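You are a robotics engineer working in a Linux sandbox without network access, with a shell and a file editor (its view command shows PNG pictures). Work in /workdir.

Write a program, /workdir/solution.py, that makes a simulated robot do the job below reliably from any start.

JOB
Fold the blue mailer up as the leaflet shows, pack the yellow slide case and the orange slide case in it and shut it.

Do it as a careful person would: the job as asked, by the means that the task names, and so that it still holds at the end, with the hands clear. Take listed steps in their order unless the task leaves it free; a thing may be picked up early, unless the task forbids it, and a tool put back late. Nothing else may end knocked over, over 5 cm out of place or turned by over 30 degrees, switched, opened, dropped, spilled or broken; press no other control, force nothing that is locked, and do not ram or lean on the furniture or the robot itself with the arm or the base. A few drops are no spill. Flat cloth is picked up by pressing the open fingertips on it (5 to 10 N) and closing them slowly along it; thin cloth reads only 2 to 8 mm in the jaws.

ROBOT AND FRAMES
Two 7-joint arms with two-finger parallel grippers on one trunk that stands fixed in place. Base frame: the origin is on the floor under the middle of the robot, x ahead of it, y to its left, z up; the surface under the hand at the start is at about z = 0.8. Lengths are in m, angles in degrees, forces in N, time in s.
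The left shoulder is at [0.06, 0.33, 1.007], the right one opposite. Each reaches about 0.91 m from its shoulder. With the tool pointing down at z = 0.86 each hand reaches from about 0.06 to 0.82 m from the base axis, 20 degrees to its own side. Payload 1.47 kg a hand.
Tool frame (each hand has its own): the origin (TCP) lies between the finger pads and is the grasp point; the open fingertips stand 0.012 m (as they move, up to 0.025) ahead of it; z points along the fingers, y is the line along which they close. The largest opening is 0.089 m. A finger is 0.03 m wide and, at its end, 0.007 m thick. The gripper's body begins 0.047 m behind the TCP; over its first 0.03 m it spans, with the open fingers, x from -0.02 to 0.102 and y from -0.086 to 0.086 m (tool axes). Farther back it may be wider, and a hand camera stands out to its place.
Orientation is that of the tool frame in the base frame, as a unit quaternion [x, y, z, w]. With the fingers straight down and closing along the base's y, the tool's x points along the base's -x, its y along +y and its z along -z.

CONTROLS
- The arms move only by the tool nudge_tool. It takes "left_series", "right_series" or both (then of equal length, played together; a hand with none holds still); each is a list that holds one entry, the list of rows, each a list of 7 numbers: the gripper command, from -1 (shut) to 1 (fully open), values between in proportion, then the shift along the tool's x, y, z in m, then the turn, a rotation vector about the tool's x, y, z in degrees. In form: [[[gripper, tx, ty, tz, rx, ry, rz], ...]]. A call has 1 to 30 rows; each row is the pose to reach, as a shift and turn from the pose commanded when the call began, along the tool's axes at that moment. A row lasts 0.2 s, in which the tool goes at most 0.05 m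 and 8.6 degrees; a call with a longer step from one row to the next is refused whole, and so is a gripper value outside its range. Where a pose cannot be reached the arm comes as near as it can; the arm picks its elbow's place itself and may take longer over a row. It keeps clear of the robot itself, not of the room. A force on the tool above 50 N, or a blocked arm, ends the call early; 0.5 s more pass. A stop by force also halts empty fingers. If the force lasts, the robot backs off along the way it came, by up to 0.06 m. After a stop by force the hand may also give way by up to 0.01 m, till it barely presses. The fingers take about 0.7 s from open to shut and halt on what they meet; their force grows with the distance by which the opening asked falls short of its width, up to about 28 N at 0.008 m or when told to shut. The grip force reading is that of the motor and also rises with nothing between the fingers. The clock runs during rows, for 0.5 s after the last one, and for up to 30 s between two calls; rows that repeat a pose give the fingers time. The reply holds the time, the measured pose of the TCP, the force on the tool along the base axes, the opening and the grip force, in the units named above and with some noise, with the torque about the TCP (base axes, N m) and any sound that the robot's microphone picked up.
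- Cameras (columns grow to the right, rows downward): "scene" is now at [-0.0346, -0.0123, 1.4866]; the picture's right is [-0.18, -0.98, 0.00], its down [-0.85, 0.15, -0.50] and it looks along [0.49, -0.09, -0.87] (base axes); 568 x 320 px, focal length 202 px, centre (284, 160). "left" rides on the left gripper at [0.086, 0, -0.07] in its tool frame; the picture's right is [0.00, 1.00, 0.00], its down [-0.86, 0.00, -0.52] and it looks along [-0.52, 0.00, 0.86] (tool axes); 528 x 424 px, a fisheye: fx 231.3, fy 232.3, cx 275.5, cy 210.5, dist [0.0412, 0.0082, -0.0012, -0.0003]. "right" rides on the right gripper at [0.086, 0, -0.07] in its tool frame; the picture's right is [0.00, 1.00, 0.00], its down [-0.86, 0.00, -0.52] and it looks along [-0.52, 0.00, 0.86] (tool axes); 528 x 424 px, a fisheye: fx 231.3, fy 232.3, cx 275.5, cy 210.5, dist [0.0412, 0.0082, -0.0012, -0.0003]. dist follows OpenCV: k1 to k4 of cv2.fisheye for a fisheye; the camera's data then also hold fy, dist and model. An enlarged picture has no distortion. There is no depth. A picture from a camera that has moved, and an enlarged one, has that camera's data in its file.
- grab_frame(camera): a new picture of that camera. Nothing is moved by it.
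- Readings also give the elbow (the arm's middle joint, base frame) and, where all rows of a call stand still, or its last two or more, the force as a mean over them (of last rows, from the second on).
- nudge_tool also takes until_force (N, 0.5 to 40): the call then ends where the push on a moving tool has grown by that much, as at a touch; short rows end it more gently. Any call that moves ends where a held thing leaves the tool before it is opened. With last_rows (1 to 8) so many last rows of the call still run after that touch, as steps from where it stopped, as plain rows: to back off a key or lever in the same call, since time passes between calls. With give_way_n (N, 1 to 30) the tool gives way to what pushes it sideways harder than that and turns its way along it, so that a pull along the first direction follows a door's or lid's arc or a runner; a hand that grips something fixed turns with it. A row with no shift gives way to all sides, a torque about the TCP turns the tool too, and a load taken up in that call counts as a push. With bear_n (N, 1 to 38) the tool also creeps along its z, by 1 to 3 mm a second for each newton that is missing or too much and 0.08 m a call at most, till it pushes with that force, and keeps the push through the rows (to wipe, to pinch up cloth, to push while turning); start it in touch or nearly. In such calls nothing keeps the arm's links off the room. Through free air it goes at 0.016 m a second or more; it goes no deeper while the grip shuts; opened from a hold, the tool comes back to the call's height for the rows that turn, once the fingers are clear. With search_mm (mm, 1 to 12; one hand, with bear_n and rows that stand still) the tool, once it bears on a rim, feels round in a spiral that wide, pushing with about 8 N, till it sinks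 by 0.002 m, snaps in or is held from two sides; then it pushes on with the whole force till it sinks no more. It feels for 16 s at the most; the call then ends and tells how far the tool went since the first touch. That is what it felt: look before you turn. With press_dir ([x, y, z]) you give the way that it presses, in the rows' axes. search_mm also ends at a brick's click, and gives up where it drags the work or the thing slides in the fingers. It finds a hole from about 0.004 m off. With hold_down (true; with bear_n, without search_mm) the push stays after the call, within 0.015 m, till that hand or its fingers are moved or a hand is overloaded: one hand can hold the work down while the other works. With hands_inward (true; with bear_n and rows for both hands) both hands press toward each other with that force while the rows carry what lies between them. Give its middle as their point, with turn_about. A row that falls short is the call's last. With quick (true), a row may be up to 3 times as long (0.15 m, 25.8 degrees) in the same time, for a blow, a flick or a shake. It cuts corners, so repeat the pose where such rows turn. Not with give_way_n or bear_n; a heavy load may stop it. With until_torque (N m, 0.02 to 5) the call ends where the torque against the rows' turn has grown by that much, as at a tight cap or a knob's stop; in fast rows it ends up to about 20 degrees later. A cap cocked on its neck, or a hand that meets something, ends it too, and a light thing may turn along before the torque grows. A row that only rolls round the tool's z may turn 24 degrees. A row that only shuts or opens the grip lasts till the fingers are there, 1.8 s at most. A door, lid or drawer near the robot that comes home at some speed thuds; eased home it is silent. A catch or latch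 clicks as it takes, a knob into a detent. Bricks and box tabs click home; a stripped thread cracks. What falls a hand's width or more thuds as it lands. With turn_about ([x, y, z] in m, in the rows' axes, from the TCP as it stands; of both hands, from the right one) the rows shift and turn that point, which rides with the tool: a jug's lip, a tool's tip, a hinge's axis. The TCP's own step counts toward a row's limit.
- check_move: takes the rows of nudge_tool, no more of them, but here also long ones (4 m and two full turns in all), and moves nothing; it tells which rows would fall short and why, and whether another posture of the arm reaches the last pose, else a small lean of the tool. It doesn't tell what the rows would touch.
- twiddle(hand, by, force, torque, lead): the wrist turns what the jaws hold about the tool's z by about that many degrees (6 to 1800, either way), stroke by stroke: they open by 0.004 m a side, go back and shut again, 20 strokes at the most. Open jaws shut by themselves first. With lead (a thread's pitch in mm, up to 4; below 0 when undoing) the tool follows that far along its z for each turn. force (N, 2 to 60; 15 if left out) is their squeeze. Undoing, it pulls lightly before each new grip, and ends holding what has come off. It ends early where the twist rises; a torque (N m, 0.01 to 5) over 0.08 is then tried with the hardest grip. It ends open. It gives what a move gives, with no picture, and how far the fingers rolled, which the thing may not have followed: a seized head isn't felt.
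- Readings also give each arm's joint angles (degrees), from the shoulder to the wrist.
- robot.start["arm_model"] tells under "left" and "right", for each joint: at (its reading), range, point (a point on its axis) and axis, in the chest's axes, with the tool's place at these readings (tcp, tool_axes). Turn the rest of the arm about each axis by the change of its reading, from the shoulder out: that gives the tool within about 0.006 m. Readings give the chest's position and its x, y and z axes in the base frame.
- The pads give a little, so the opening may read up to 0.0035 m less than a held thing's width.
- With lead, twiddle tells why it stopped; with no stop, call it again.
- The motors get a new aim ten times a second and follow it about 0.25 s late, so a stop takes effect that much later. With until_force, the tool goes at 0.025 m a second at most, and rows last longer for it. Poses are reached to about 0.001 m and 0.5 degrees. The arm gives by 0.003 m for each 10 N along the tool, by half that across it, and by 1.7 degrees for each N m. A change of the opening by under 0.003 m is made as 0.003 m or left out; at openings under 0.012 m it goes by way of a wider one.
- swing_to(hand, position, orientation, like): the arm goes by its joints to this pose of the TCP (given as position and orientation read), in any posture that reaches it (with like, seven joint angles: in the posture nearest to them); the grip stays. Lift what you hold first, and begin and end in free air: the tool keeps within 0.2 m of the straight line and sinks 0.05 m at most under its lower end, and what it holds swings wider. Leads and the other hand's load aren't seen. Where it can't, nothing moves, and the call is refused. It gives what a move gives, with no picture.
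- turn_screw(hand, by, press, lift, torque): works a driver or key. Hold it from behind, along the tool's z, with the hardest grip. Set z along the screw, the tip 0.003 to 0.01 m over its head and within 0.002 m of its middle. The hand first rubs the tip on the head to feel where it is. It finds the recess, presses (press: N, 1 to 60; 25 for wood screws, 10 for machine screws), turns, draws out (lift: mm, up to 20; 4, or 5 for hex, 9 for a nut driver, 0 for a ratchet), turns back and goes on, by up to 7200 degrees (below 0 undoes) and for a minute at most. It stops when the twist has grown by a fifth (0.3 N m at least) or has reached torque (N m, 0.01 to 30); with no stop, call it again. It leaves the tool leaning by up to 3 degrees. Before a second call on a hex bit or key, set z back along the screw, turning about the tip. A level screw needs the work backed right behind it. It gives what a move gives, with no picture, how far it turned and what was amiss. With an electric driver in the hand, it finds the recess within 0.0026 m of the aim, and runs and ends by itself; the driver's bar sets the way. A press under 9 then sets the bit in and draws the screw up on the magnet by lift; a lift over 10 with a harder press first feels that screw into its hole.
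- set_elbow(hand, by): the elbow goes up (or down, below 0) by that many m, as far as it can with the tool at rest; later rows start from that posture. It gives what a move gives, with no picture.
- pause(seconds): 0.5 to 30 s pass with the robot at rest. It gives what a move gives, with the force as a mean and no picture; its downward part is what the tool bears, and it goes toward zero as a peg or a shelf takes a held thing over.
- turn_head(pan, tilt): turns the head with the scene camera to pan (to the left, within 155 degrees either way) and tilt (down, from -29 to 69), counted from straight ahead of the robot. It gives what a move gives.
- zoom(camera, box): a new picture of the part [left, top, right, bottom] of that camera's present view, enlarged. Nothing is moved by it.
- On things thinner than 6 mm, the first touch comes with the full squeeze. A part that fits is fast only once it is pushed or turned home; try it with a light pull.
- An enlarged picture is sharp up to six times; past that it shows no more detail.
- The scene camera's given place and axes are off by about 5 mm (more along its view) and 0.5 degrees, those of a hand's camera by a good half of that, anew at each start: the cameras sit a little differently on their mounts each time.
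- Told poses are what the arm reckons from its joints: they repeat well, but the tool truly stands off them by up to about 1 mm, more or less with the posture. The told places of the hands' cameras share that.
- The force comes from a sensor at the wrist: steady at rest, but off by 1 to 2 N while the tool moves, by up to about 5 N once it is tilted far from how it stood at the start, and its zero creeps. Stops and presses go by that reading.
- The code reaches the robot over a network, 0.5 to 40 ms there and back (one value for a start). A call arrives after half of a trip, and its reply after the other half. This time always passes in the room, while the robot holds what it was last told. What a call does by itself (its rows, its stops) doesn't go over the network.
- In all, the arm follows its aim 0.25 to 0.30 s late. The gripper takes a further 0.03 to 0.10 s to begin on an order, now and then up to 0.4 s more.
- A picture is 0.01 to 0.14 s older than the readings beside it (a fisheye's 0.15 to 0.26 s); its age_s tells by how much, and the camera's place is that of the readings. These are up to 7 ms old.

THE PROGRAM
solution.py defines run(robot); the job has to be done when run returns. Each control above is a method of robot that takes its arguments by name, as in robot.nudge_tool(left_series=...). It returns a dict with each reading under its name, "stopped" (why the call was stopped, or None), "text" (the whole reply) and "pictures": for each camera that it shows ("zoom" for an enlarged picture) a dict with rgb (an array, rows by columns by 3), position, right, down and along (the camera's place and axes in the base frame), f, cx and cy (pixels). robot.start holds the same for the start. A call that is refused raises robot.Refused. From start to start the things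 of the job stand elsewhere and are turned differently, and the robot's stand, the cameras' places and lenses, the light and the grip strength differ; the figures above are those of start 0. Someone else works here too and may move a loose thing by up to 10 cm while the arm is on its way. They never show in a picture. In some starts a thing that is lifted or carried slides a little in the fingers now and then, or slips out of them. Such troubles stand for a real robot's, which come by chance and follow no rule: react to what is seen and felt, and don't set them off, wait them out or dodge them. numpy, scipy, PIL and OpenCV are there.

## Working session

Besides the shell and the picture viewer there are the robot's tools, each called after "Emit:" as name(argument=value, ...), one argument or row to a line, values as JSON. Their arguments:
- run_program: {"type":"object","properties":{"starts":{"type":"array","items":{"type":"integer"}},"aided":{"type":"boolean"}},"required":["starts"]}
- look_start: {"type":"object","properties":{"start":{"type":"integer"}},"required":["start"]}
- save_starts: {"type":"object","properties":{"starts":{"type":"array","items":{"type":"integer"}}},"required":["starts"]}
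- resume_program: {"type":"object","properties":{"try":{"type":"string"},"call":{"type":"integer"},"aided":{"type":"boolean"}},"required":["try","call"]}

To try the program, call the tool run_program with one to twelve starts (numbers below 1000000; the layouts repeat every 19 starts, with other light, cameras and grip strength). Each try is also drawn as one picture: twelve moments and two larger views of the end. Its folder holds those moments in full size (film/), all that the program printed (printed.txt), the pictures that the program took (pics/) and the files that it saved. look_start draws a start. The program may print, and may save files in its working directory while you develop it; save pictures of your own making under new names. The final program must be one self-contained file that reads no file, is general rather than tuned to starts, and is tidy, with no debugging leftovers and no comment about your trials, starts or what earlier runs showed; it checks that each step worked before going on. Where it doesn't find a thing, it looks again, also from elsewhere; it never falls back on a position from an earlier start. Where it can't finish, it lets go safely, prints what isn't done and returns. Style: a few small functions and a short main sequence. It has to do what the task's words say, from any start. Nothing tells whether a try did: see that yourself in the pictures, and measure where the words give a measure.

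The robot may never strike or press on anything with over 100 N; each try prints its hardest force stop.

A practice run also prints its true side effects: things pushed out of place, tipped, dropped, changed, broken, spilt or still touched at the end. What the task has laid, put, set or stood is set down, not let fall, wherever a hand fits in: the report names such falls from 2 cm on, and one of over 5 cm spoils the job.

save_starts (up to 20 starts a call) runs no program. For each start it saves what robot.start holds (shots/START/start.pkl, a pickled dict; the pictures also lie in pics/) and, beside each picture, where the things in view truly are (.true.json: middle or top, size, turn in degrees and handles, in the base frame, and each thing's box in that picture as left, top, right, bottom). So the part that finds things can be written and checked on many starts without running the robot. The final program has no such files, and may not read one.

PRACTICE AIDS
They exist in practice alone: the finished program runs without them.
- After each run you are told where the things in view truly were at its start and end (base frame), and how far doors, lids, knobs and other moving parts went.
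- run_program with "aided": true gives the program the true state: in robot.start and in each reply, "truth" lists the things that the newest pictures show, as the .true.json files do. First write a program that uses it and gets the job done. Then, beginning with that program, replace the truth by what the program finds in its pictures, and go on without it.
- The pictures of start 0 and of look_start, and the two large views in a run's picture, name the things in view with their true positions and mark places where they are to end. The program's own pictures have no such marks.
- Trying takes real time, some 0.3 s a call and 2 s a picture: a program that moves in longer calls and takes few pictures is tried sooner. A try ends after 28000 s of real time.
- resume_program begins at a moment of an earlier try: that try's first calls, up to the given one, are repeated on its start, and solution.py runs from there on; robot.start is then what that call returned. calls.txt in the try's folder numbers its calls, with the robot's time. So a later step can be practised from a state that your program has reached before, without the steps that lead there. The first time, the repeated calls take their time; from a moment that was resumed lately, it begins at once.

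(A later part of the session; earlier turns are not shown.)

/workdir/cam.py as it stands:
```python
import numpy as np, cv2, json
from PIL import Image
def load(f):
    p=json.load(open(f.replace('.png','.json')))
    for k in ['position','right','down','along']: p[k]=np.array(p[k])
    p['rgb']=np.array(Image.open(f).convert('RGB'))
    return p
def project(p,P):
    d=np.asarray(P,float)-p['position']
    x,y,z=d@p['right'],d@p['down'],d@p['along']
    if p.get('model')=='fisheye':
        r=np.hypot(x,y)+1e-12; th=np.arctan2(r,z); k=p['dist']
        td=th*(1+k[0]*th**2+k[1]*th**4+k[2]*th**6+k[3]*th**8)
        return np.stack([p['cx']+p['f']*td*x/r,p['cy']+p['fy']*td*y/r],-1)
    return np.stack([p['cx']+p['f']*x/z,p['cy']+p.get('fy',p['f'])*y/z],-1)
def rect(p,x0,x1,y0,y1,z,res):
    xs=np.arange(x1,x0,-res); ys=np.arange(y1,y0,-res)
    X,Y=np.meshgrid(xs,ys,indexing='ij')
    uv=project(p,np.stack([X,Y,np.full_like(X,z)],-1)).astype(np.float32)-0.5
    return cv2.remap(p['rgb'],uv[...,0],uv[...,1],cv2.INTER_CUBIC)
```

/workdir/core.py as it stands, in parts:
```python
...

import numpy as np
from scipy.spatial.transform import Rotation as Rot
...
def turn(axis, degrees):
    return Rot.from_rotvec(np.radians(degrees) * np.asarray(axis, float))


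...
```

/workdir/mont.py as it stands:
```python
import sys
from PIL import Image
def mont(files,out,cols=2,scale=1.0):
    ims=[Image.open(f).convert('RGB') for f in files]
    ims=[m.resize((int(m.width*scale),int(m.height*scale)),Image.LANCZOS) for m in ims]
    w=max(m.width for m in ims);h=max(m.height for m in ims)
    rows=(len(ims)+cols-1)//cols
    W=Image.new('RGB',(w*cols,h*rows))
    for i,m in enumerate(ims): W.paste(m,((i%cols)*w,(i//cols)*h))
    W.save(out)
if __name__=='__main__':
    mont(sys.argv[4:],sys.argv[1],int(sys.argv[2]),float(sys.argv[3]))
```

View /workdir/runs/031_start0/film.png

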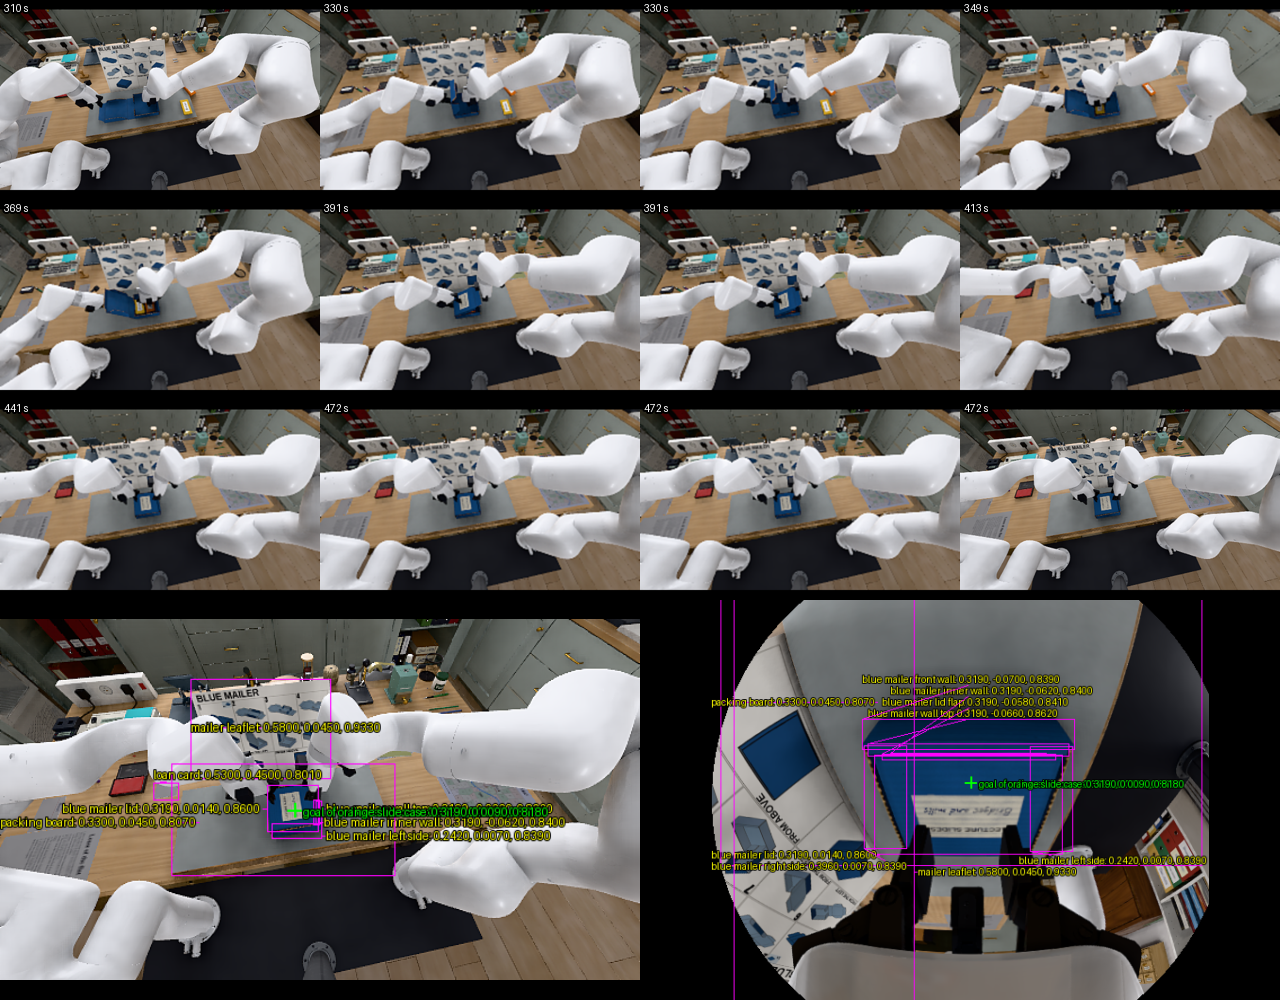

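```bash
cd /workdir
cp steps.py steps_031.py; cat runs/023_start0/printed.txt | cut -c1-110; echo ------; cat runs/026_start0/printed.txt | cut -c1-130; sed -n '/^def run/,$p' runs/026_start0/solution.py
```

```text
   # start ([328.0, 16.0], 0)  RS=82 LS=81 RBe=90 LBe=90 RFe=89 LFe=90
pried 9.5 r e=-0.7,-4.6,1.3 F=-1.7,-12.3,7.0
   #  ([328.0, 17.0], 0)  WT=16 IW=31
   # set   WT=2 IW=11
lifted r e=0.5,-0.6,0.3 F=1.0,-1.5,0.7
   #    FW=62 WT=11 IW=23
wall r e=0.0,-0.4,0.2 F=-0.1,-0.5,-1.9
   #    FW=85 WT=4 IW=12
top -75 66 r e=0.6,-0.7,-0.3 F=-0.1,-1.0,0.0
   #    RFe=90 FW=90 WT=6 IW=15
top -66 64 r e=0.5,-1.9,0.2 F=0.8,-4.1,0.3
   #    RFe=114 LFe=112 FW=93 WT=13 IW=22
top -66 57 r e=1.0,0.7,4.6 F=-1.8,-2.2,8.0
   #    WT=21 IW=28
top -69 51 r e=1.9,2.3,6.6 F=-1.0,-0.4,10.1
   #    RFe=109 LFe=108 WT=29
top -69 46 r e=2.1,3.3,8.0 F=-0.8,1.1,10.2
   #    RFe=97 LFe=97 FW=91 WT=47
top -69 42 r e=2.0,3.6,8.4 F=-0.9,1.3,13.0
   #    RS=85 LS=85 LFe=96 FW=89 WT=67 IW=24
roll 65 gap 0.0/0.0 20.4 r e=0.4,-0.1,0.1 F=0.2,-0.9,-0.4
   #    RS=86 LS=86 RFe=89 LFe=90 FW=87 WT=50 IW=15
roll 65 gap 45.1/45.0 0.2 r e=0.4,0.5,0.6 F=-0.3,-0.1,0.4
   #    FW=84 WT=55 IW=16
roll 90 gap 37.1/37.6 0.8 r e=1.0,0.4,1.2 F=-0.3,-0.1,2.2
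   #    RFe=93 LFe=93 FW=90 WT=64 IW=20
roll 110 gap 34.7/35.8 1.1 r e=1.0,0.7,2.1 F=1.4,-0.9,2.2
   #    RS=87 LS=87 RFe=96 LFe=96 FW=91 WT=76 IW=24
STOP stopped in row 3 (right hand): the held thing left the tool; the commanded pose is now the measured one
TEXT stopped in row 3 (right hand): the held thing left the tool; the commanded pose is now the measured one
roll 130 gap 30.8/33.1 2.0 r e=0.0,0.0,0.0 F=0.1,-0.4,0.9
   #    RS=90 LS=90 RFe=92 LFe=93 WT=93 IW=23
STOP stopped in row 3 (right hand): the held thing left the tool; the commanded pose is now the measured one
TEXT stopped in row 3 (right hand): the held thing left the tool; the commanded pose is now the measured one
roll 150 gap 22.0/28.2 3.3 r e=0.0,0.0,0.0 F=0.4,0.1,0.5
   #    RFe=91 LFe=92 WT=98 IW=46
roll 165 gap 20.3/16.6 10.4 r e=1.4,2.2,5.9 F=-1.5,3.2,8.5
   #  ([328.0, 16.0], 0)  IW=58
roll 180 gap 19.6/9.5 27.5 r e=1.7,3.5,8.3 F=0.1,4.2,12.5
   #  ([328.0, 13.0], 0)  WT=93 IW=64
roll 187 gap 19.2/6.1 28.5 r e=1.9,3.5,9.0 F=0.2,4.8,9.8
   #  ([328.0, 8.0], 0)  WT=92 IW=66
------
   # resumed ([328.0, 17.0], 0)  RS=90 LS=90 RBe=90 LBe=90 RFe=91 LFe=92 FW=90 WT=98 IW=46
start l e=0.0,0.0,0.0 F=-0.3,0.2,1.5 r e=0.1,-0.1,0.0 F=0.4,0.1,0.5
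press l e=6.6,-2.4,14.7 F=-0.7,1.2,31.4
gap 25.2/24 z 27 4.1 r e=1.1,1.0,1.5 F=1.6,1.9,3.3
   #    RFe=90 IW=47
gap 21.3/19 z 28 5.6 r e=0.7,0.4,0.7 F=3.4,1.0,0.9
   #    IW=60
gap 20.3/14 z 30 15.6 r e=0.6,1.9,-0.7 F=2.5,4.1,-3.0
   #    FW=89 WT=96 IW=63
gap 14.7/9 z 31 14.7 r e=0.3,2.5,-0.4 F=3.8,6.1,-3.7
   #  ([327.0, 16.0], 0)  RS=89 LS=89 WT=76 IW=94
gap 11.2/5 z 31 16.4 r e=1.0,2.5,0.2 F=3.8,4.5,-2.7
   #    FW=90 WT=71 IW=110
gap 11.2/5 z 26 16.0 r e=0.9,2.5,5.2 F=0.8,2.7,5.8
   #  ([327.0, 16.0], -1)  
gap 11.5/9 z 24 8.0 r e=1.7,2.1,6.1 F=2.2,1.0,8.2
   #    WT=80 IW=101
TEXT heard: click, click
gap 12.9/12 z 22 1.9 r e=-0.1,0.6,0.9 F=0.2,1.7,-0.2
   #    
on: [-0.0003, -0.0001, 1.007]
chest axes: [[1.0, 0.0, 0.0004], [0.0, 1.0, 0.0], [-0.0004, 0.0, 1.0]]
head pan, tilt: [-10.3, 59.9]
heard: click, click
gap 29.7/30 z 24 0.0 r e=-0.1,-1.0,0.3 F=0.3,-0.4,-0.2
   #    IW=98
up r e=-0.6,10.2,0.1 F=0.7,-0.6,-0.5
   #    LFe=90
def run(robot):
    arms, box = restore(robot)
    h = 'right'
    arms.aim['left'] = arms.measured('left')
    show(arms, 'start')
    press(arms, 'left')
    for gap, z, lean in ((24, 27, 0), (19, 28, -5), (14, 30, -5), (9, 31, 0), (5, 31, 0), (5, 26, 0), (9, 24, 0), (12, 22, 0), (30, 24, 0)):
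        y = -78 + max(gap, 9.5) / 2 if gap < 25 else -73
        arms.move({h: [box.pose((0, y, z), -180, -Y * lean, gap)]}, step=3, rest=2)
        note(arms, box, f'gap {arms.gap(h):.1f}/{gap} z {z} {arms.reply["right_grip_force"]}', h)
    robot.zoom(camera='left', box=[330, 150, 430, 320])
    arms.move({h: [arms.shifted(h, Z * 70)]})
    note(arms, box, 'up', h)


AIMS={'left': [323.6, 81.49999999999999, 824.8, 179.75926178478534, -0.9728238652142481, 35.7479136249121, 0.0, 0.0], 'right': [329.5, -50.5, 868.1, -180.0, 0.0, -10.5, 0.0, 28.152529033068816]}
```

```bash
cd /workdir && cat runs/014_start0/printed.txt | cut -c1-120 | head -70; echo -----; cat runs/027_start0/printed.txt | cut -c1-120; sed -n '/^def run/,$p' runs/027_start0/solution.py; grep -n "def fold_flap" -A22 runs/027_start0/solution.py; sed -n '/^def run/,$p' runs/014_start0/solution.py
```

```text
## start t=0 [330.0, 18.0] 0.0  
press r e=[4.9, 3.7, 16.7] F=[-2.7, -2.0, 32.0]
## held t=14 [330.0, 19.0] 0.0  
edge 5.6 l e=[-3.3, -0.3, 0.8] F=[-9.1, 0.5, 4.4] r e=[5.0, 3.8, 16.7] F=[-2.0, -1.5, 31.2]
edge 8.7 l e=[-5.5, -0.2, 0.6] F=[-14.8, 1.8, 6.4] r e=[5.0, 3.8, 16.7] F=[-1.8, -1.6, 31.1]
pried l e=[-4.9, 0.8, -1.5] F=[-13.0, 2.8, 2.4]
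## pried t=21 [332.0, 19.0] -0.9  LS=32
## pried t=22 [332.0, 19.0] -0.9  LS=10
over 154 l e=[-1.3, -0.7, 4.8] F=[-5.5, 1.8, 11.4]
## over t=27 [332.0, 19.0] -0.9  LS=143 LBe=-18 LFe=-18
## side t=46 [333.0, 19.0] -0.9  LS=87 LBe=-12 LFe=-12
edge 5.6 l e=[3.7, -0.0, 1.4] F=[7.3, -0.3, 0.5] r e=[6.3, 3.8, 16.6] F=[0.1, -1.9, 31.0]
edge 9.8 l e=[5.6, 1.0, 2.3] F=[11.4, -0.1, 0.1] r e=[5.7, 3.9, 16.6] F=[-0.5, -1.9, 31.3]
edge 11.4 l e=[6.3, 1.6, 2.4] F=[11.7, -0.4, 0.4] r e=[5.5, 4.0, 16.7] F=[-1.3, -2.1, 31.7]
edge 12.8 l e=[7.3, 1.7, 2.9] F=[13.0, 0.2, 0.3] r e=[5.5, 4.1, 16.7] F=[-1.5, -2.3, 31.9]
pried l e=[7.0, 1.8, 2.6] F=[11.3, 2.2, 1.7]
## pried t=55 [330.0, 19.0] 0.2  RS=33
## pried t=57 [330.0, 19.0] 0.2  RS=12
over 162 l e=[5.5, -0.4, 7.2] F=[5.0, 2.4, 12.1]
## over t=62 [330.0, 19.0] 0.2  RS=144 RBe=-22 RFe=-22
## side t=81 [330.0, 19.0] 0.2  RS=88 RBe=-17 RFe=-17
ear l e=[-0.9, -0.9, 0.1] F=[-0.5, 0.8, 0.0]
## ear over t=87 [330.0, 19.0] 0.2  RS=83 RBe=156
## ear t=93 [330.0, 19.0] 0.2  RS=81 RBe=90
ear l e=[-0.4, -0.2, 0.5] F=[0.5, 0.6, 0.2]
## ear over t=99 [330.0, 19.0] 0.2  LS=82 LBe=155
## ear t=106 [330.0, 19.0] 0.2  LBe=90
press l e=[6.4, -3.1, 14.3] F=[-1.5, 0.2, 30.9]
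## held t=118 [328.0, 16.0] 0.2  
ear r e=[-0.5, 0.6, 0.3] F=[-0.4, -0.5, -0.3]
## ear over t=124 [328.0, 16.0] 0.2  RFe=155
## ear t=131 [328.0, 16.0] 0.2  RFe=89
ear r e=[0.5, -0.2, 0.6] F=[0.7, 0.1, 0.0]
## ear over t=138 [328.0, 16.0] 0.2  LFe=155
## ear t=145 [328.0, 16.0] 0.0  LFe=90
edge 3.6 l e=[6.6, -3.0, 14.3] F=[-0.6, -0.3, 30.1] r e=[-0.3, -1.6, 1.4] F=[-1.0, -5.6, 5.6]
edge 5.7 l e=[6.6, -3.0, 14.3] F=[-0.8, 0.3, 30.3] r e=[-0.3, -3.2, 1.2] F=[-0.4, -8.9, 4.6]
pried r e=[0.2, 0.5, 1.0] F=[0.4, 0.1, -0.5]
## pried t=154 [328.0, 17.0] 0.0  FW=2 WT=-1
Traceback (most recent call last):
  File "solution.py", line 263, in run
    roll_front(arms, box)
    ~~~~~~~~~~^^^^^^^^^^^
  File "solution.py", line 237, in roll_front
    pry(arms, box, hand, yaw, hinge, -Y, 95.5, 9)
    ~~~^^^^^^^^^^^^^^^^^^^^^^^^^^^^^^^^^^^^^^^^^^
  File "solution.py", line 175, in pry
    assert arms.force(hand) @ box.way(n) > 1
           ^^^^^^^^^^^^^^^^^^^^^^^^^^^^^^^^^
AssertionError
-----
   # resumed ([327.0, 16.0], -1)  RS=89 LS=89 RBe=90 LBe=90 RFe=90 LFe=90 FW=89 WT=81 IW=98
press r e=3.5,4.8,21.5 F=-2.3,-3.3,29.3
   # held ([323.0, 20.0], 0)  
pried 9.5 l e=-5.7,0.1,-2.2 F=-13.8,1.4,2.8
   #  ([323.0, 20.0], -1)  LW=32
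   # set   LW=11
over l e=-3.7,-0.5,6.7 F=-1.7,2.6,3.3
   #  ([324.0, 20.0], -1)  LW=144
over 175 l e=-3.3,-0.4,6.4 F=-1.7,1.7,4.0
   #    LW=154
over 183 l e=-3.3,-0.3,6.6 F=-1.6,0.9,3.8
   #    LW=160
over 190 l e=-2.4,-1.4,7.1 F=-0.7,-0.9,3.7
   #    LW=167
   # flap   LW=99
pried 6.9 l e=-2.9,-0.4,2.7 F=-0.2,-0.3,-0.4
   #  ([324.0, 21.0], 0)  RW=14
   # set   
pried 6.5 l e=-2.1,0.2,1.8 F=3.4,-0.3,-2.1
   #    RW=61
   # set   RW=28
over l e=-2.9,-0.6,5.5 F=1.5,0.5,3.5
   #    RW=156
over 175 l e=-2.5,-1.0,5.4 F=1.2,0.9,3.6
   #    RW=162
over 183 l e=-2.6,-0.7,5.5 F=1.1,0.9,3.4
   #    RW=169
over 190 l e=-2.5,-0.8,6.2 F=2.2,1.2,4.6
   #    RW=172
   # flap   RW=102
pried 41.2 l e=-3.4,-1.1,5.8 F=-0.9,0.9,3.5
   #    
   # set   
pried 41.2 l e=-3.4,-0.8,6.2 F=-0.9,0.7,3.4
   #    
   # set   
pried 40.3 l e=-3.7,-0.9,5.4 F=0.3,-1.2,1.9
   #  ([325.0, 21.0], 0)  
   # set   
pried 39.9 l e=-3.8,-0.8,5.0 F=0.5,-1.2,1.8
   #    
   # set   
Traceback (most recent call last):
  File "solution.py", line 354, in run
    fold_flap(arms, box, 180, np.array([0, 264.5, 1.5]), Y, 'FLAP')
    ~~~~~~~~~^^^^^^^^^^^^^^^^^^^^^^^^^^^^^^^^^^^^^^^^^^^^^^^^^^^^^^
  File "solution.py", line 256, in fold_flap
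    pry(arms, box, hand, yaw, hinge, flat, length, 50)
    ~~~^^^^^^^^^^^^^^^^^^^^^^^^^^^^^^^^^^^^^^^^^^^^^^^
  File "solution.py", line 223, in pry
    raise RuntimeError
RuntimeError
def run(robot):
    arms, box = restore(robot)
    arms.aim['right'] = arms.measured('right')
    arms.reply = robot.nudge_tool(right_series=[[[-0.3, 0, 0, 0, 0, 0, 0]]])
    arms.aim['right'] = arms.measured('right')
    arms.move({'left': [arms.shifted('left', Z * 14)]}, step=5)
    travel(arms, box, {'left': box.pose((-100, 260, 150), 270, gap=45)})
    travel(arms, box, {'right': box.pose((0, 168, 12), -180, -Y * 30)})
    press(arms, 'right')
    see(arms, box, 'held')
    for sx in (-1, 1):
        fold_flap(arms, box, 270, np.array([sx * 72, 226, 1.5]), sx * X, 'RW' if sx > 0 else 'LW')
    fold_flap(arms, box, 180, np.array([0, 264.5, 1.5]), Y, 'FLAP')


AIMS={'left': [323.88000000000005, 81.52, 824.2300000000001, 179.87963075957975, -1.0103751201368216, 35.74692742861025, 0.0, 0.0], 'right': [326.12596605130085, -56.99476737860408, 934.1527267879434, -180.68602264360166, 0.0, 0.0, 0.0, 30.0]}
254:def fold_flap(arms, box, yaw, hinge, flat, name):
255-    hand, length = 'left', 36.5
256-    pry(arms, box, hand, yaw, hinge, flat, length, 50)
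257-    arms.move({hand: [sweep(box, yaw, hinge, flat, length, a) for a in range(12, 166, 9)]}, step=10)
258-    note(arms, box, 'over', hand)
259-    for a in (175, 183, 190):
260-        arms.move({hand: [sweep(box, yaw, hinge, flat, length, a)]}, step=4)
261-        note(arms, box, f'over {a}', hand)
262-    arms.robot.pause(seconds=6)
263-    arms.move({hand: [sweep(box, yaw, hinge, flat, length, a) for a in np.linspace(170, 70, 6)]})
264-    arms.move({hand: [arms.raised(hand, box.origin[2] + SAFE)]})
265-    see(arms, box, 'flap', ('left', 'right'))
266-    assert box.angles[name] > 60
267-
268-
269-def fold_side(arms, box, sx):
270-    hand, yaw, flat = 'left', 270, sx * X
271-    hinge = np.array([sx * 76.5, 30, 1.5])
272-    pry(arms, box, hand, yaw, hinge, flat, 45, 14)
273-    see(arms, box, 'pried')
274-    arms.move({hand: [sweep(box, yaw, hinge, flat, 45, a) for a in range(15, 151, 9)]})
275-    angle = 150
276-    while np.linalg.norm(arms.force(hand)) < 12.5 and angle < 180:
def run(robot):
    arms, box = Arms(robot), Box()
    see(arms, box, 'start', rep=robot.start)
    travel(arms, box, {'right': hold_pose(box, 'right', 0, -40, 9), 'left': box.pose((-100, 120, 150), 270, gap=45)})
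    press(arms, 'right')
    see(arms, box, 'held')
    for sx in (-1, 1):
        fold_side(arms, box, sx)
    for sx in (1, -1):
        fold_ear(arms, box, 'left', sx, 1)
    arms.move({'right': [arms.shifted('right', Z * 12)]}, step=4)
    travel(arms, box, {'left': box.pose((0, 120, 150), 180, Y * 35), 'right': box.pose((0, -150, 150), -270)})
    travel(arms, box, {'left': hold_pose(box, 'left', 0, 45, 9)})
    press(arms, 'left')
    see(arms, box, 'held', ('right',))
    for sx in (1, -1):
        fold_ear(arms, box, 'right', sx, -1)
    roll_front(arms, box)
```

```bash
cd /workdir && python - <<'E'
import pickle
s=pickle.load(open('shots/2/start.pkl','rb'))
print(s.keys())
for k,p in s['pictures'].items(): print(k,{a:(b if a!='rgb' else (b.shape,b.dtype)) for a,b in p.items()})
E
python mont.py pics/mont.png 4 0.62 $(for i in 0 2 8 13 18 5; do echo shots/$i/pics/000_left.png shots/$i/pics/000_right.png; done)
```

```text
dict_keys(['stopped', 'text', 't', 'left_position', 'left_orientation', 'left_force', 'left_ft_torque', 'left_finger_gap', 'left_grip_force', 'left_joint angles', 'left_elbow', 'right_position', 'right_orientation', 'right_force', 'right_ft_torque', 'right_finger_gap', 'right_grip_force', 'right_joint angles', 'right_elbow', 'chest position', 'chest axes', 'head pan, tilt', 'pictures', 'arm_model'])
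scene {'position': array([-0.0261, -0.0046,  1.495 ]), 'right': array([-0.0595, -0.9982,  0.    ]), 'down': array([-0.7995,  0.0477, -0.5988]), 'along': array([ 0.5977, -0.0356, -0.8009]), 'f': 238.3, 'cx': 284.0, 'cy': 160.0, 'age_s': 0.034, 'rgb': ((320, 568, 3), dtype('uint8'))}
right {'position': array([ 0.2843, -0.126 ,  1.1506]), 'right': array([1.e-04, 1.e+00, 6.e-04]), 'down': array([ 8.556e-01, -4.000e-04,  5.175e-01]), 'along': array([ 5.175e-01,  5.000e-04, -8.556e-01]), 'f': 231.3, 'cx': 275.5, 'cy': 210.5, 'fy': 232.3, 'dist': array([ 0.0412,  0.0082, -0.0012, -0.0003]), 'model': 'fisheye', 'age_s': 0.217, 'rgb': ((424, 528, 3), dtype('uint8'))}
left {'position': array([0.2529, 0.193 , 1.1798]), 'right': array([-0.0011,  1.    ,  0.0054]), 'down': array([ 0.8551, -0.0018,  0.5185]), 'along': array([ 0.5185,  0.0052, -0.855 ]), 'f': 231.3, 'cx': 275.5, 'cy': 210.5, 'fy': 232.3, 'dist': array([ 0.0412,  0.0082, -0.0012, -0.0003]), 'model': 'fisheye', 'age_s': 0.192, 'rgb': ((424, 528, 3), dtype('uint8'))}
```

View /workdir/pics/mont.png

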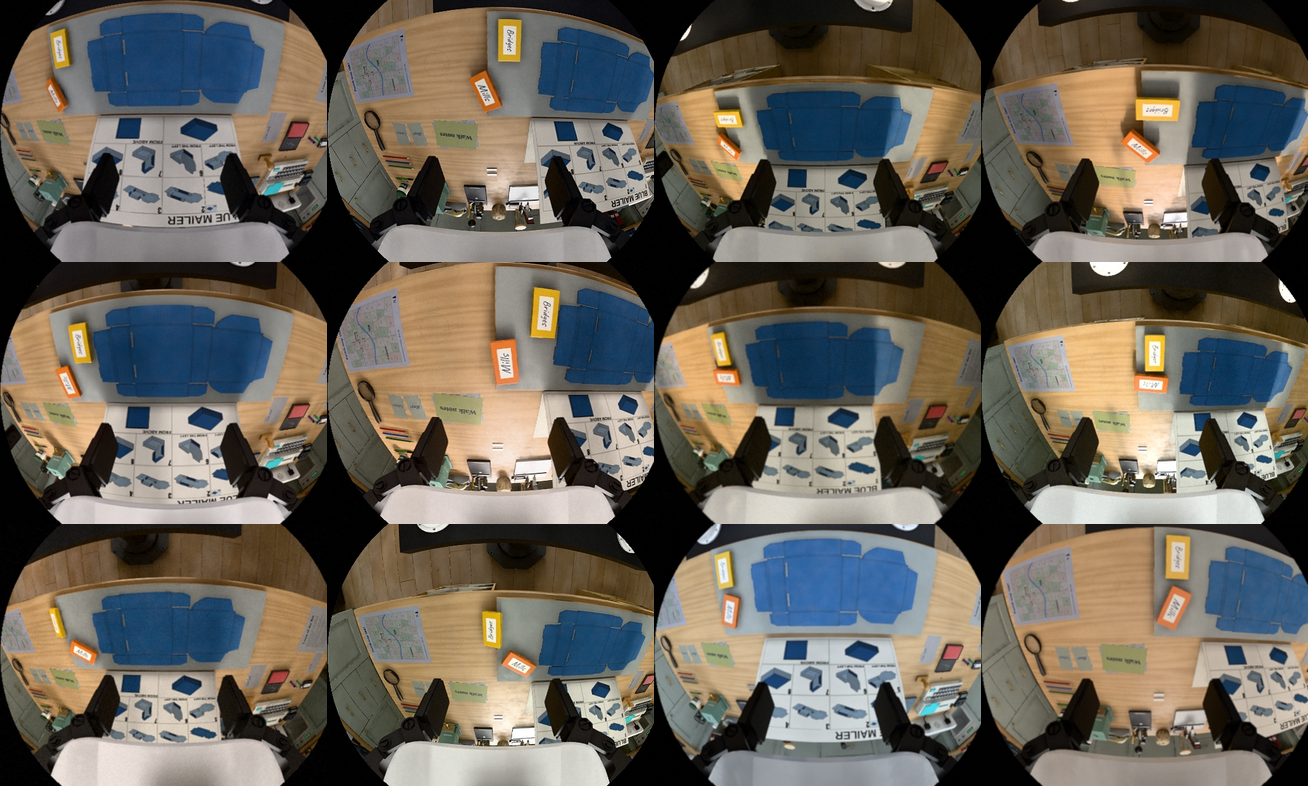

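```bash
cd /workdir && cat > vision.py <<'E'
def mirrored(half):
    return half + [(-x, y) for x, y in half[::-1]]


# Panels of the blank: parent, direction away from the crease, distance of the crease, outline.
PANELS = {
    'base': (None, X, 0, mirrored([(76.5, -76.5), (76.5, 76.5)])),
    'front wall': ('base', -Y, 76.5, mirrored([(78, -121.5), (78, -76.5)])),
    'wall top': ('front wall', -Y, 121.5, mirrored([(74, -128), (74, -121.5)])),
    'inner wall': ('wall top', -Y, 128, mirrored([(71, -172), (74, -128)])),
    'back wall': ('base', Y, 76.5, mirrored([(76.5, 76.5), (76.5, 122)])),
    'lid': ('back wall', Y, 122, mirrored([(72, 122), (72, 264.5)])),
    'tuck': ('lid', Y, 264.5, mirrored([(67, 264.5), (55, 301)]))}
ENDS = {'near': -1, 'far': 1}
for end, sx in ENDS.items():
    for part, (parent, flat, crease, outline) in {
            'side': ('base', sx * X, 76.5, [(76.5, -74), (121.5, -74), (121.5, 74), (76.5, 74)]),
            'back ear': (end + ' side', Y, 74, [(80, 74), (120, 74), (120, 105), (110, 125.5), (80, 125.5)]),
            'front ear': (end + ' side', -Y, 73.5, [(80, -132), (110, -132), (120, -113), (120, -73.5), (80, -73.5)]),
            'wing': ('lid', sx * X, 72, [(72, 129), (88, 138), (101, 152), (108.5, 168), (108.5, 243), (72, 257)])}.items():
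        PANELS[f'{end} {part}'] = parent, flat, crease, [(sx * x, y) for x, y in outline[::sx]]
E
ls runs/004_start0/pics runs/005_start0/pics | grep png | tr '\n' ' '; python mont.py pics/mont.png 4 0.6 runs/004_start0/pics/*.png
```

```text
000_left.png 000_right.png 000_scene.png 003_scene.png 005_zoom.png 008_zoom.png 010_zoom.png 012_zoom.png 015_zoom.png 016_zoom.png 000_left.png 000_right.png 000_scene.png 002_scene.png 017_zoom.png 019_zoom.png 021_zoom.png 023_zoom.png 026_zoom.png 028_zoom.png 030_zoom.png 032_zoom.png 035_zoom.png 037_zoom.png 040_zoom.png 
```

View /workdir/pics/mont.png

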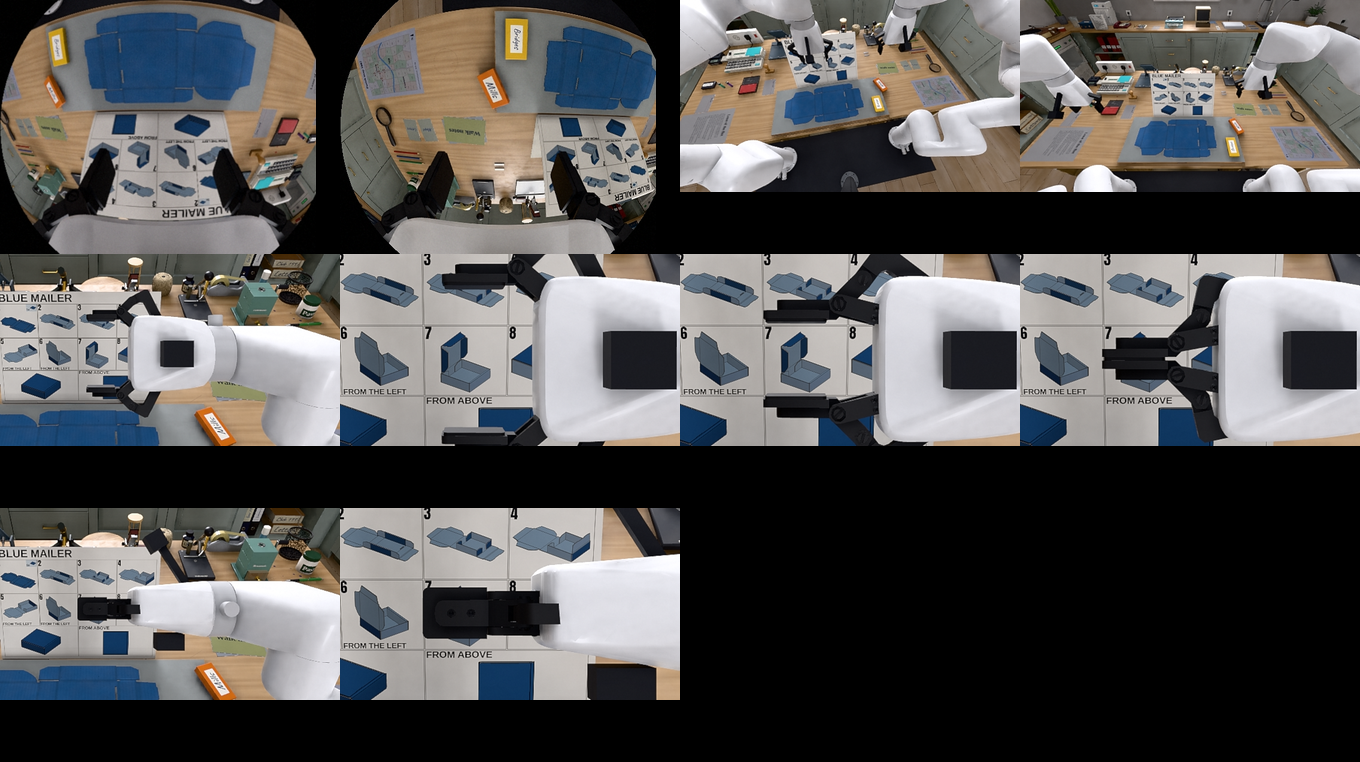

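```bash
cd /workdir && cat >> vision.py <<'E'


def mailer_faces(place, angles):
    """Both faces of every panel, each anticlockwise seen from outside; place is x, y, z, yaw."""
    frames, faces = {None: (turn(Z, place[3]).as_matrix(), place[:3] + 1.5 * Z)}, []
    for name, (parent, flat, crease, outline) in PANELS.items():
        axes, origin = frames[parent]
        fold = cv2.Rodrigues(np.radians(angles.get(name, 0)) * np.array([flat[1], -flat[0], 0]))[0]
        axes, origin = frames[name] = axes @ fold, origin + axes @ (flat - fold @ flat) * crease
        middle = origin + np.array(outline) @ axes.T[:2]
        faces += [middle + 1.5 * axes[:, 2], middle[::-1] - 1.5 * axes[:, 2]]
    return faces


def tint(rgb, colour):
    """How strongly each pixel has the colour, whatever its brightness."""
    r, g, b = cv2.split(cv2.GaussianBlur(rgb.astype(np.float32), (0, 0), 0.7))
    more, less = {'blue': (b, r), 'orange': (r, g), 'yellow': (g - np.maximum(0, 0.7 * r - g) * 4, b)}[colour]
    return np.clip((more - less) / (np.abs(more) + less + 20), 0, 1)


class View:
    """A picture with its camera; mount is the shift and turn by which the camera is off its told place."""

    def __init__(self, picture, colour, mount):
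        self.picture, self.tint, self.mount = picture, tint(picture['rgb'], colour), mount

    def camera(self):
        axes = np.array([self.picture[k] for k in ('right', 'down', 'along')])
        return 1000 * self.picture['position'] + self.mount[:3] @ axes, cv2.Rodrigues(np.radians(self.mount[3:]))[0] @ axes

    def project(self, points):
        p, (eye, axes) = self.picture, self.camera()
        seen = (points - eye) @ axes.T
        off = np.linalg.norm(seen[..., :2], axis=-1, keepdims=True) + 1e-9
        angle = np.minimum(np.arctan2(off, seen[..., 2:]), 1.55)
        radius = angle * np.polyval([*p['dist'][::-1], 1], angle ** 2) if 'dist' in p else np.tan(angle)
        return seen[..., :2] / off * radius * (p['f'], p.get('fy', p['f'])) + (p['cx'] - 0.5, p['cy'] - 0.5)

    def read(self, pixels):
        return cv2.remap(self.tint, pixels.astype(np.float32), None, cv2.INTER_LINEAR)
E
cat > vtest.py <<'E'
import sys,json,pickle,cv2
exec(open('core.py').read()); exec(open('vision.py').read())
from cam import load
def loadp(f):
    p=load(f)
    if p.get('dist') is None: p.pop('dist',None)
    return p
E
ls runs/003_start0/pics/*.png runs/006_start0/pics/*.png | tr '\n' ' '
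python - <<'E'
exec(open('/workdir/vtest.py').read())
import glob
for f in sorted(glob.glob('runs/00[3-7]_start0/pics/*.png')):
    p=loadp(f); print(f[5:],p['position'],p['along'],round(p['f']))
E
```

```text
runs/003_start0/pics/000_left.png runs/003_start0/pics/000_right.png runs/003_start0/pics/000_scene.png runs/003_start0/pics/004_scene.png runs/003_start0/pics/005_zoom.png runs/003_start0/pics/006_zoom.png runs/003_start0/pics/007_zoom.png runs/003_start0/pics/008_zoom.png runs/003_start0/pics/009_zoom.png runs/003_start0/pics/010_zoom.png runs/003_start0/pics/012_left.png runs/003_start0/pics/013_zoom.png runs/003_start0/pics/014_zoom.png runs/003_start0/pics/015_zoom.png runs/003_start0/pics/016_zoom.png runs/006_start0/pics/000_left.png runs/006_start0/pics/000_right.png runs/006_start0/pics/000_scene.png runs/006_start0/pics/012_right.png runs/006_start0/pics/014_right.png runs/006_start0/pics/016_right.png runs/006_start0/pics/018_right.png runs/006_start0/pics/021_right.png runs/006_start0/pics/023_right.png runs/006_start0/pics/025_right.png runs/006_start0/pics/027_right.png runs/006_start0/pics/030_right.png runs/006_start0/pics/032_right.png runs/006_start0/pics/035_right.png 003_start0/pics/000_left.png [0.2992 0.0645 1.19  ] [ 0.5171 -0.001  -0.856 ] 231
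003_start0/pics/000_right.png [ 0.2882 -0.2718  1.2006] [ 0.5169 -0.0009 -0.8561] 231
003_start0/pics/000_scene.png [-0.0346 -0.0123  1.4866] [ 0.4932 -0.0893 -0.8653] 202
003_start0/pics/004_scene.png [-0.0185  0.0056  1.5064] [ 0.7042  0.0478 -0.7084] 202
003_start0/pics/005_zoom.png [-0.0185  0.0056  1.5064] [ 0.7042  0.0478 -0.7084] 888
003_start0/pics/006_zoom.png [-0.0185  0.0056  1.5064] [ 0.7042  0.0478 -0.7084] 1580
003_start0/pics/007_zoom.png [-0.0185  0.0056  1.5064] [ 0.7042  0.0479 -0.7084] 1580
003_start0/pics/008_zoom.png [-0.0185  0.0056  1.5064] [ 0.7042  0.0479 -0.7084] 1246
003_start0/pics/009_zoom.png [-0.0185  0.0056  1.5064] [ 0.7042  0.0479 -0.7084] 1246
003_start0/pics/010_zoom.png [-0.0185  0.0056  1.5064] [ 0.7042  0.0479 -0.7084] 528
003_start0/pics/012_left.png [0.2723 0.0492 1.1194] [ 0.5174  0.0062 -0.8558] 231
003_start0/pics/013_zoom.png [0.2723 0.0493 1.1194] [ 0.5175  0.0058 -0.8557] 203
003_start0/pics/014_zoom.png [0.2723 0.0493 1.1194] [ 0.5175  0.0056 -0.8557] 328
003_start0/pics/015_zoom.png [0.2723 0.0493 1.1194] [ 0.5176  0.0055 -0.8557] 329
003_start0/pics/016_zoom.png [0.2723 0.0494 1.1194] [ 0.5176  0.0053 -0.8557] 316
004_start0/pics/000_left.png [0.2992 0.0645 1.19  ] [ 0.5171 -0.001  -0.856 ] 231
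004_start0/pics/000_right.png [ 0.2882 -0.2718  1.2006] [ 0.5169 -0.0009 -0.8561] 231
004_start0/pics/000_scene.png [-0.0346 -0.0123  1.4866] [ 0.4932 -0.0893 -0.8653] 202
004_start0/pics/003_scene.png [-1.8200e-02 -1.0000e-04  1.5065e+00] [ 7.070e-01 -3.000e-04 -7.072e-01] 202
004_start0/pics/005_zoom.png [-0.0182  0.      1.5066] [ 7.071e-01 -3.000e-04 -7.071e-01] 522
004_start0/pics/008_zoom.png [-1.8200e-02 -1.0000e-04  1.5066e+00] [ 7.071e-01 -2.000e-04 -7.071e-01] 1137
004_start0/pics/010_zoom.png [-1.8200e-02 -1.0000e-04  1.5066e+00] [ 7.071e-01 -2.000e-04 -7.071e-01] 1137
004_start0/pics/012_zoom.png [-1.8200e-02 -1.0000e-04  1.5066e+00] [ 7.071e-01 -2.000e-04 -7.071e-01] 1137
004_start0/pics/015_zoom.png [-1.8200e-02 -1.0000e-04  1.5066e+00] [ 7.071e-01 -2.000e-04 -7.071e-01] 522
004_start0/pics/016_zoom.png [-1.8200e-02 -1.0000e-04  1.5066e+00] [ 7.071e-01 -2.000e-04 -7.071e-01] 1137
005_start0/pics/000_left.png [0.2992 0.0645 1.19  ] [ 0.5171 -0.001  -0.856 ] 231
005_start0/pics/000_right.png [ 0.2882 -0.2718  1.2006] [ 0.5169 -0.0009 -0.8561] 231
005_start0/pics/000_scene.png [-0.0346 -0.0123  1.4866] [ 0.4932 -0.0893 -0.8653] 202
005_start0/pics/002_scene.png [-0.0335  0.      1.4866] [ 5.013e-01  2.000e-04 -8.653e-01] 202
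005_start0/pics/017_zoom.png [-3.3800e-02  1.0000e-04  1.4866e+00] [ 5.014e-01  2.000e-04 -8.652e-01] 820
005_start0/pics/019_zoom.png [-3.3800e-02  1.0000e-04  1.4866e+00] [ 5.014e-01  2.000e-04 -8.652e-01] 820
005_start0/pics/021_zoom.png [-0.0338  0.      1.4866] [ 5.015e-01  3.000e-04 -8.652e-01] 820
005_start0/pics/023_zoom.png [-3.3800e-02  1.0000e-04  1.4866e+00] [ 5.015e-01  2.000e-04 -8.652e-01] 820
005_start0/pics/026_zoom.png [-3.3800e-02  1.0000e-04  1.4866e+00] [ 5.014e-01  2.000e-04 -8.652e-01] 820
005_start0/pics/028_zoom.png [-3.3800e-02  1.0000e-04  1.4866e+00] [ 5.014e-01  2.000e-04 -8.652e-01] 820
005_start0/pics/030_zoom.png [-3.3800e-02  1.0000e-04  1.4866e+00] [ 5.014e-01  2.000e-04 -8.652e-01] 820
005_start0/pics/032_zoom.png [-3.3800e-02  1.0000e-04  1.4866e+00] [ 5.015e-01  2.000e-04 -8.652e-01] 820
005_start0/pics/035_zoom.png [-3.3800e-02  1.0000e-04  1.4866e+00] [ 5.015e-01  2.000e-04 -8.652e-01] 820
005_start0/pics/037_zoom.png [-3.3800e-02  1.0000e-04  1.4866e+00] [ 5.015e-01  2.000e-04 -8.652e-01] 820
005_start0/pics/040_zoom.png [-0.0338  0.      1.4866] [ 5.014e-01  2.000e-04 -8.652e-01] 820
006_start0/pics/000_left.png [0.2992 0.0645 1.19  ] [ 0.5171 -0.001  -0.856 ] 231
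006_start0/pics/000_right.png [ 0.2882 -0.2718  1.2006] [ 0.5169 -0.0009 -0.8561] 231
006_start0/pics/000_scene.png [-0.0346 -0.0123  1.4866] [ 0.4932 -0.0893 -0.8653] 202
006_start0/pics/012_right.png [ 0.2087 -0.0981  0.9121] [ 0.0009  0.5166 -0.8562] 231
006_start0/pics/014_right.png [ 0.2095 -0.0982  0.9152] [ 0.0021  0.5165 -0.8563] 231
006_start0/pics/016_right.png [ 0.21   -0.0983  0.9196] [ 0.002   0.5169 -0.856 ] 231
006_start0/pics/018_right.png [ 0.2117 -0.0988  0.9264] [ 0.0023  0.5169 -0.8561] 231
006_start0/pics/021_right.png [ 0.2154 -0.0989  0.934 ] [ 0.0021  0.5169 -0.8561] 231
006_start0/pics/023_right.png [ 0.2229 -0.0984  0.9433] [ 0.002   0.5168 -0.8561] 231
006_start0/pics/025_right.png [ 0.2291 -0.0988  0.9396] [ 0.0021  0.517  -0.856 ] 231
006_start0/pics/027_right.png [ 0.2387 -0.0984  0.9396] [ 0.0022  0.5169 -0.8561] 231
006_start0/pics/030_right.png [ 0.2448 -0.0986  0.9393] [ 0.0018  0.5168 -0.8561] 231
006_start0/pics/032_right.png [ 0.1943 -0.0985  0.9394] [ 0.0021  0.5165 -0.8563] 231
006_start0/pics/035_right.png [ 0.1944 -0.0985  0.9394] [ 0.002   0.5167 -0.8561] 231
007_start0/pics/000_left.png [0.2992 0.0645 1.19  ] [ 0.5171 -0.001  -0.856 ] 231
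007_start0/pics/000_right.png [ 0.2882 -0.2718  1.2006] [ 0.5169 -0.0009 -0.8561] 231
007_start0/pics/000_scene.png [-0.0346 -0.0123  1.4866] [ 0.4932 -0.0893 -0.8653] 202
007_start0/pics/014_right.png [ 0.2043 -0.0988  0.9096] [-0.0048  0.5151 -0.8572] 231
007_start0/pics/017_right.png [ 0.205  -0.0985  0.9113] [-0.0045  0.5147 -0.8574] 231
007_start0/pics/019_right.png [ 0.206  -0.0979  0.9143] [-0.002   0.5168 -0.8561] 231
007_start0/pics/021_right.png [ 0.2067 -0.0983  0.9171] [-0.0023  0.5168 -0.8561] 231
007_start0/pics/023_right.png [ 0.2087 -0.0979  0.9251] [-0.0023  0.5167 -0.8562] 231
007_start0/pics/025_right.png [ 0.2117 -0.0983  0.9319] [-0.0028  0.5167 -0.8562] 231
007_start0/pics/028_right.png [ 0.219  -0.0985  0.9411] [-0.0024  0.5168 -0.8561] 231
007_start0/pics/030_right.png [ 0.2297 -0.0984  0.9399] [-0.0026  0.5168 -0.8561] 231
007_start0/pics/032_right.png [ 0.2396 -0.0984  0.9398] [-0.0026  0.5168 -0.8561] 231
007_start0/pics/034_right.png [ 0.2452 -0.0986  0.9398] [-0.0027  0.5168 -0.8562] 231
007_start0/pics/037_right.png [ 0.1947 -0.098   0.9394] [-0.0025  0.5163 -0.8564] 231
007_start0/pics/040_right.png [ 0.1948 -0.0981  0.9395] [-0.0026  0.5167 -0.8562] 231
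```

```bash
cd /workdir && cat >> vision.py <<'E'


def hidden(points, eye, faces):
    """Which points lie behind one of the faces."""
    covered, rays = np.zeros(len(points), bool), points - eye
    for face in faces:
        sides = np.roll(face, -1, 0) - face
        normal = np.cross(sides[0], sides[1])
        if normal @ (eye - face[0]) > 0:
            share = (face[0] - eye) @ normal / (rays @ normal - 1e-9)
            inward = np.cross(normal, sides)
            within = (eye + share[:, None] * rays) @ inward.T > (face * inward).sum(1)
            covered |= within.all(1) & (share > 0) & (share < 0.995)
    return covered


def outline(view, faces, wanted=None):
    """Points along the visible edges: their blends of the corners, their pixels, and the way into their faces."""
    corners, eye = np.vstack(faces), view.camera()[0]
    unit, blends, first = np.eye(len(corners)), [np.zeros((0, 2, len(corners)))], 0
    for number, face in enumerate(faces):
        if np.cross(face[1] - face[0], face[2] - face[1]) @ (eye - face[0]) > 0 and (not wanted or number in wanted):
            for a, b in zip(first + np.arange(len(face)), first + np.roll(np.arange(len(face)), -1)):
                shares = np.linspace(0, 1, int(np.linalg.norm(corners[b] - corners[a]) / 5) + 1)[1:-1]
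                blends.append(unit[a] + (shares[:, None] + (0, 0.01))[..., None] * (unit[b] - unit[a]))
        first += len(face)
    blends = np.concatenate(blends)
    pixels, ahead = view.project(blends @ corners).transpose(1, 0, 2)
    inward = (ahead - pixels)[:, ::-1] * (1, -1)
    inward /= np.linalg.norm(inward, axis=1, keepdims=True) + 1e-9
    shown = ~hidden(blends[:, 0] @ corners, eye, faces) & ((pixels > 5) & (pixels + 5 < view.tint.shape[::-1])).all(1)
    return blends[shown, 0], pixels[shown], inward[shown]


def edges(view, faces, reach, wanted=None):
    """Where the colour begins, within reach pixels of the outline."""
    blends, pixels, inward = outline(view, faces, wanted)
    if not len(pixels):
        return blends, pixels, inward
    steps = np.arange(-reach - 1.5, reach + 1.6, 0.5)
    profile = view.read(pixels[:, None] + steps[:, None] * inward[:, None])
    rise = (profile[:, 6:] - profile[:, :-6]) * (profile[:, 6:] > 0.25)
    best = np.argmax(rise * (1 - 0.4 * abs(steps[3:-3]) / reach), axis=1)
    near = np.maximum(rise, 0) ** 4 * (abs(np.arange(rise.shape[1]) - best[:, None]) <= 3) + 1e-12
    found = (rise[np.arange(len(best)), best] > 0.12) & (abs(steps[3:-3][best]) < reach)
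    pixels = pixels + (near @ steps[3:-3] / near.sum(1))[:, None] * inward
    return blends[found], pixels[found], inward[found]


def fit(views, shape, guess, spread, reaches=(10, 6, 4, 3)):
    """The values near guess at which the faces shape(values) match the views, and how many edge points agree."""
    def misses(change):
        corners = np.vstack(shape(guess + change * spread))
        return np.concatenate([((view.project(blends @ corners) - pixels) * inward).sum(1)
                               for view, (blends, pixels, inward) in zip(views, found)] + [change])
    change = np.zeros(len(guess))
    for reach in reaches:
        faces = shape(guess + change * spread)
        found = [edges(view, faces, reach) for view in views]
        change = least_squares(misses, change, loss='cauchy', f_scale=reach / 5, max_nfev=8).x
    return guess + change * spread, int((abs(misses(change)[:-len(guess)]) < 1).sum())
E
sed -i 's/^import numpy as np$/import cv2\nimport numpy as np\nfrom scipy.optimize import least_squares/' core.py
cat >> vtest.py <<'E'
def draw(view,faces,scale=2,reach=3):
    im=cv2.resize(view.picture['rgb'],None,fx=scale,fy=scale,interpolation=cv2.INTER_CUBIC)
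    for pts,c in ((outline(view,faces)[1],(255,0,0)),(edges(view,faces,reach)[1],(0,255,0))):
        for q in pts: cv2.circle(im,tuple(int(v) for v in ((q+0.5)*scale-0.5)*16),16,c,-1,cv2.LINE_AA,4)
    return im
def save(ims,f,cols=2):
    from PIL import Image
    h=max(i.shape[0] for i in ims); w=max(i.shape[1] for i in ims)
    W=np.zeros((h*((len(ims)+cols-1)//cols),w*cols,3),np.uint8)
    for k,i in enumerate(ims): W[k//cols*h:k//cols*h+i.shape[0],k%cols*w:k%cols*w+i.shape[1]]=i
    Image.fromarray(W).save(f)
E
python - <<'E'
exec(open('/workdir/vtest.py').read())
import time
from cam import rect
V=[View(loadp(f'runs/003_start0/pics/{f}.png'),'blue',np.zeros(6)) for f in ('014_zoom','015_zoom','016_zoom','013_zoom')]
t=time.time()
v,n=fit(V,lambda v:mailer_faces(v,{}),np.array([330,18,815,0.]),np.array([10,10,5,2.]))
print(v,n,time.time()-t)
save([draw(x,mailer_faces(v,{}),1.5) for x in V],'pics/a.png')
E
```

```text
[ 3.25663555e+02  1.63983465e+01  8.15254225e+02 -3.76044303e-02] 592 0.19211912155151367
```

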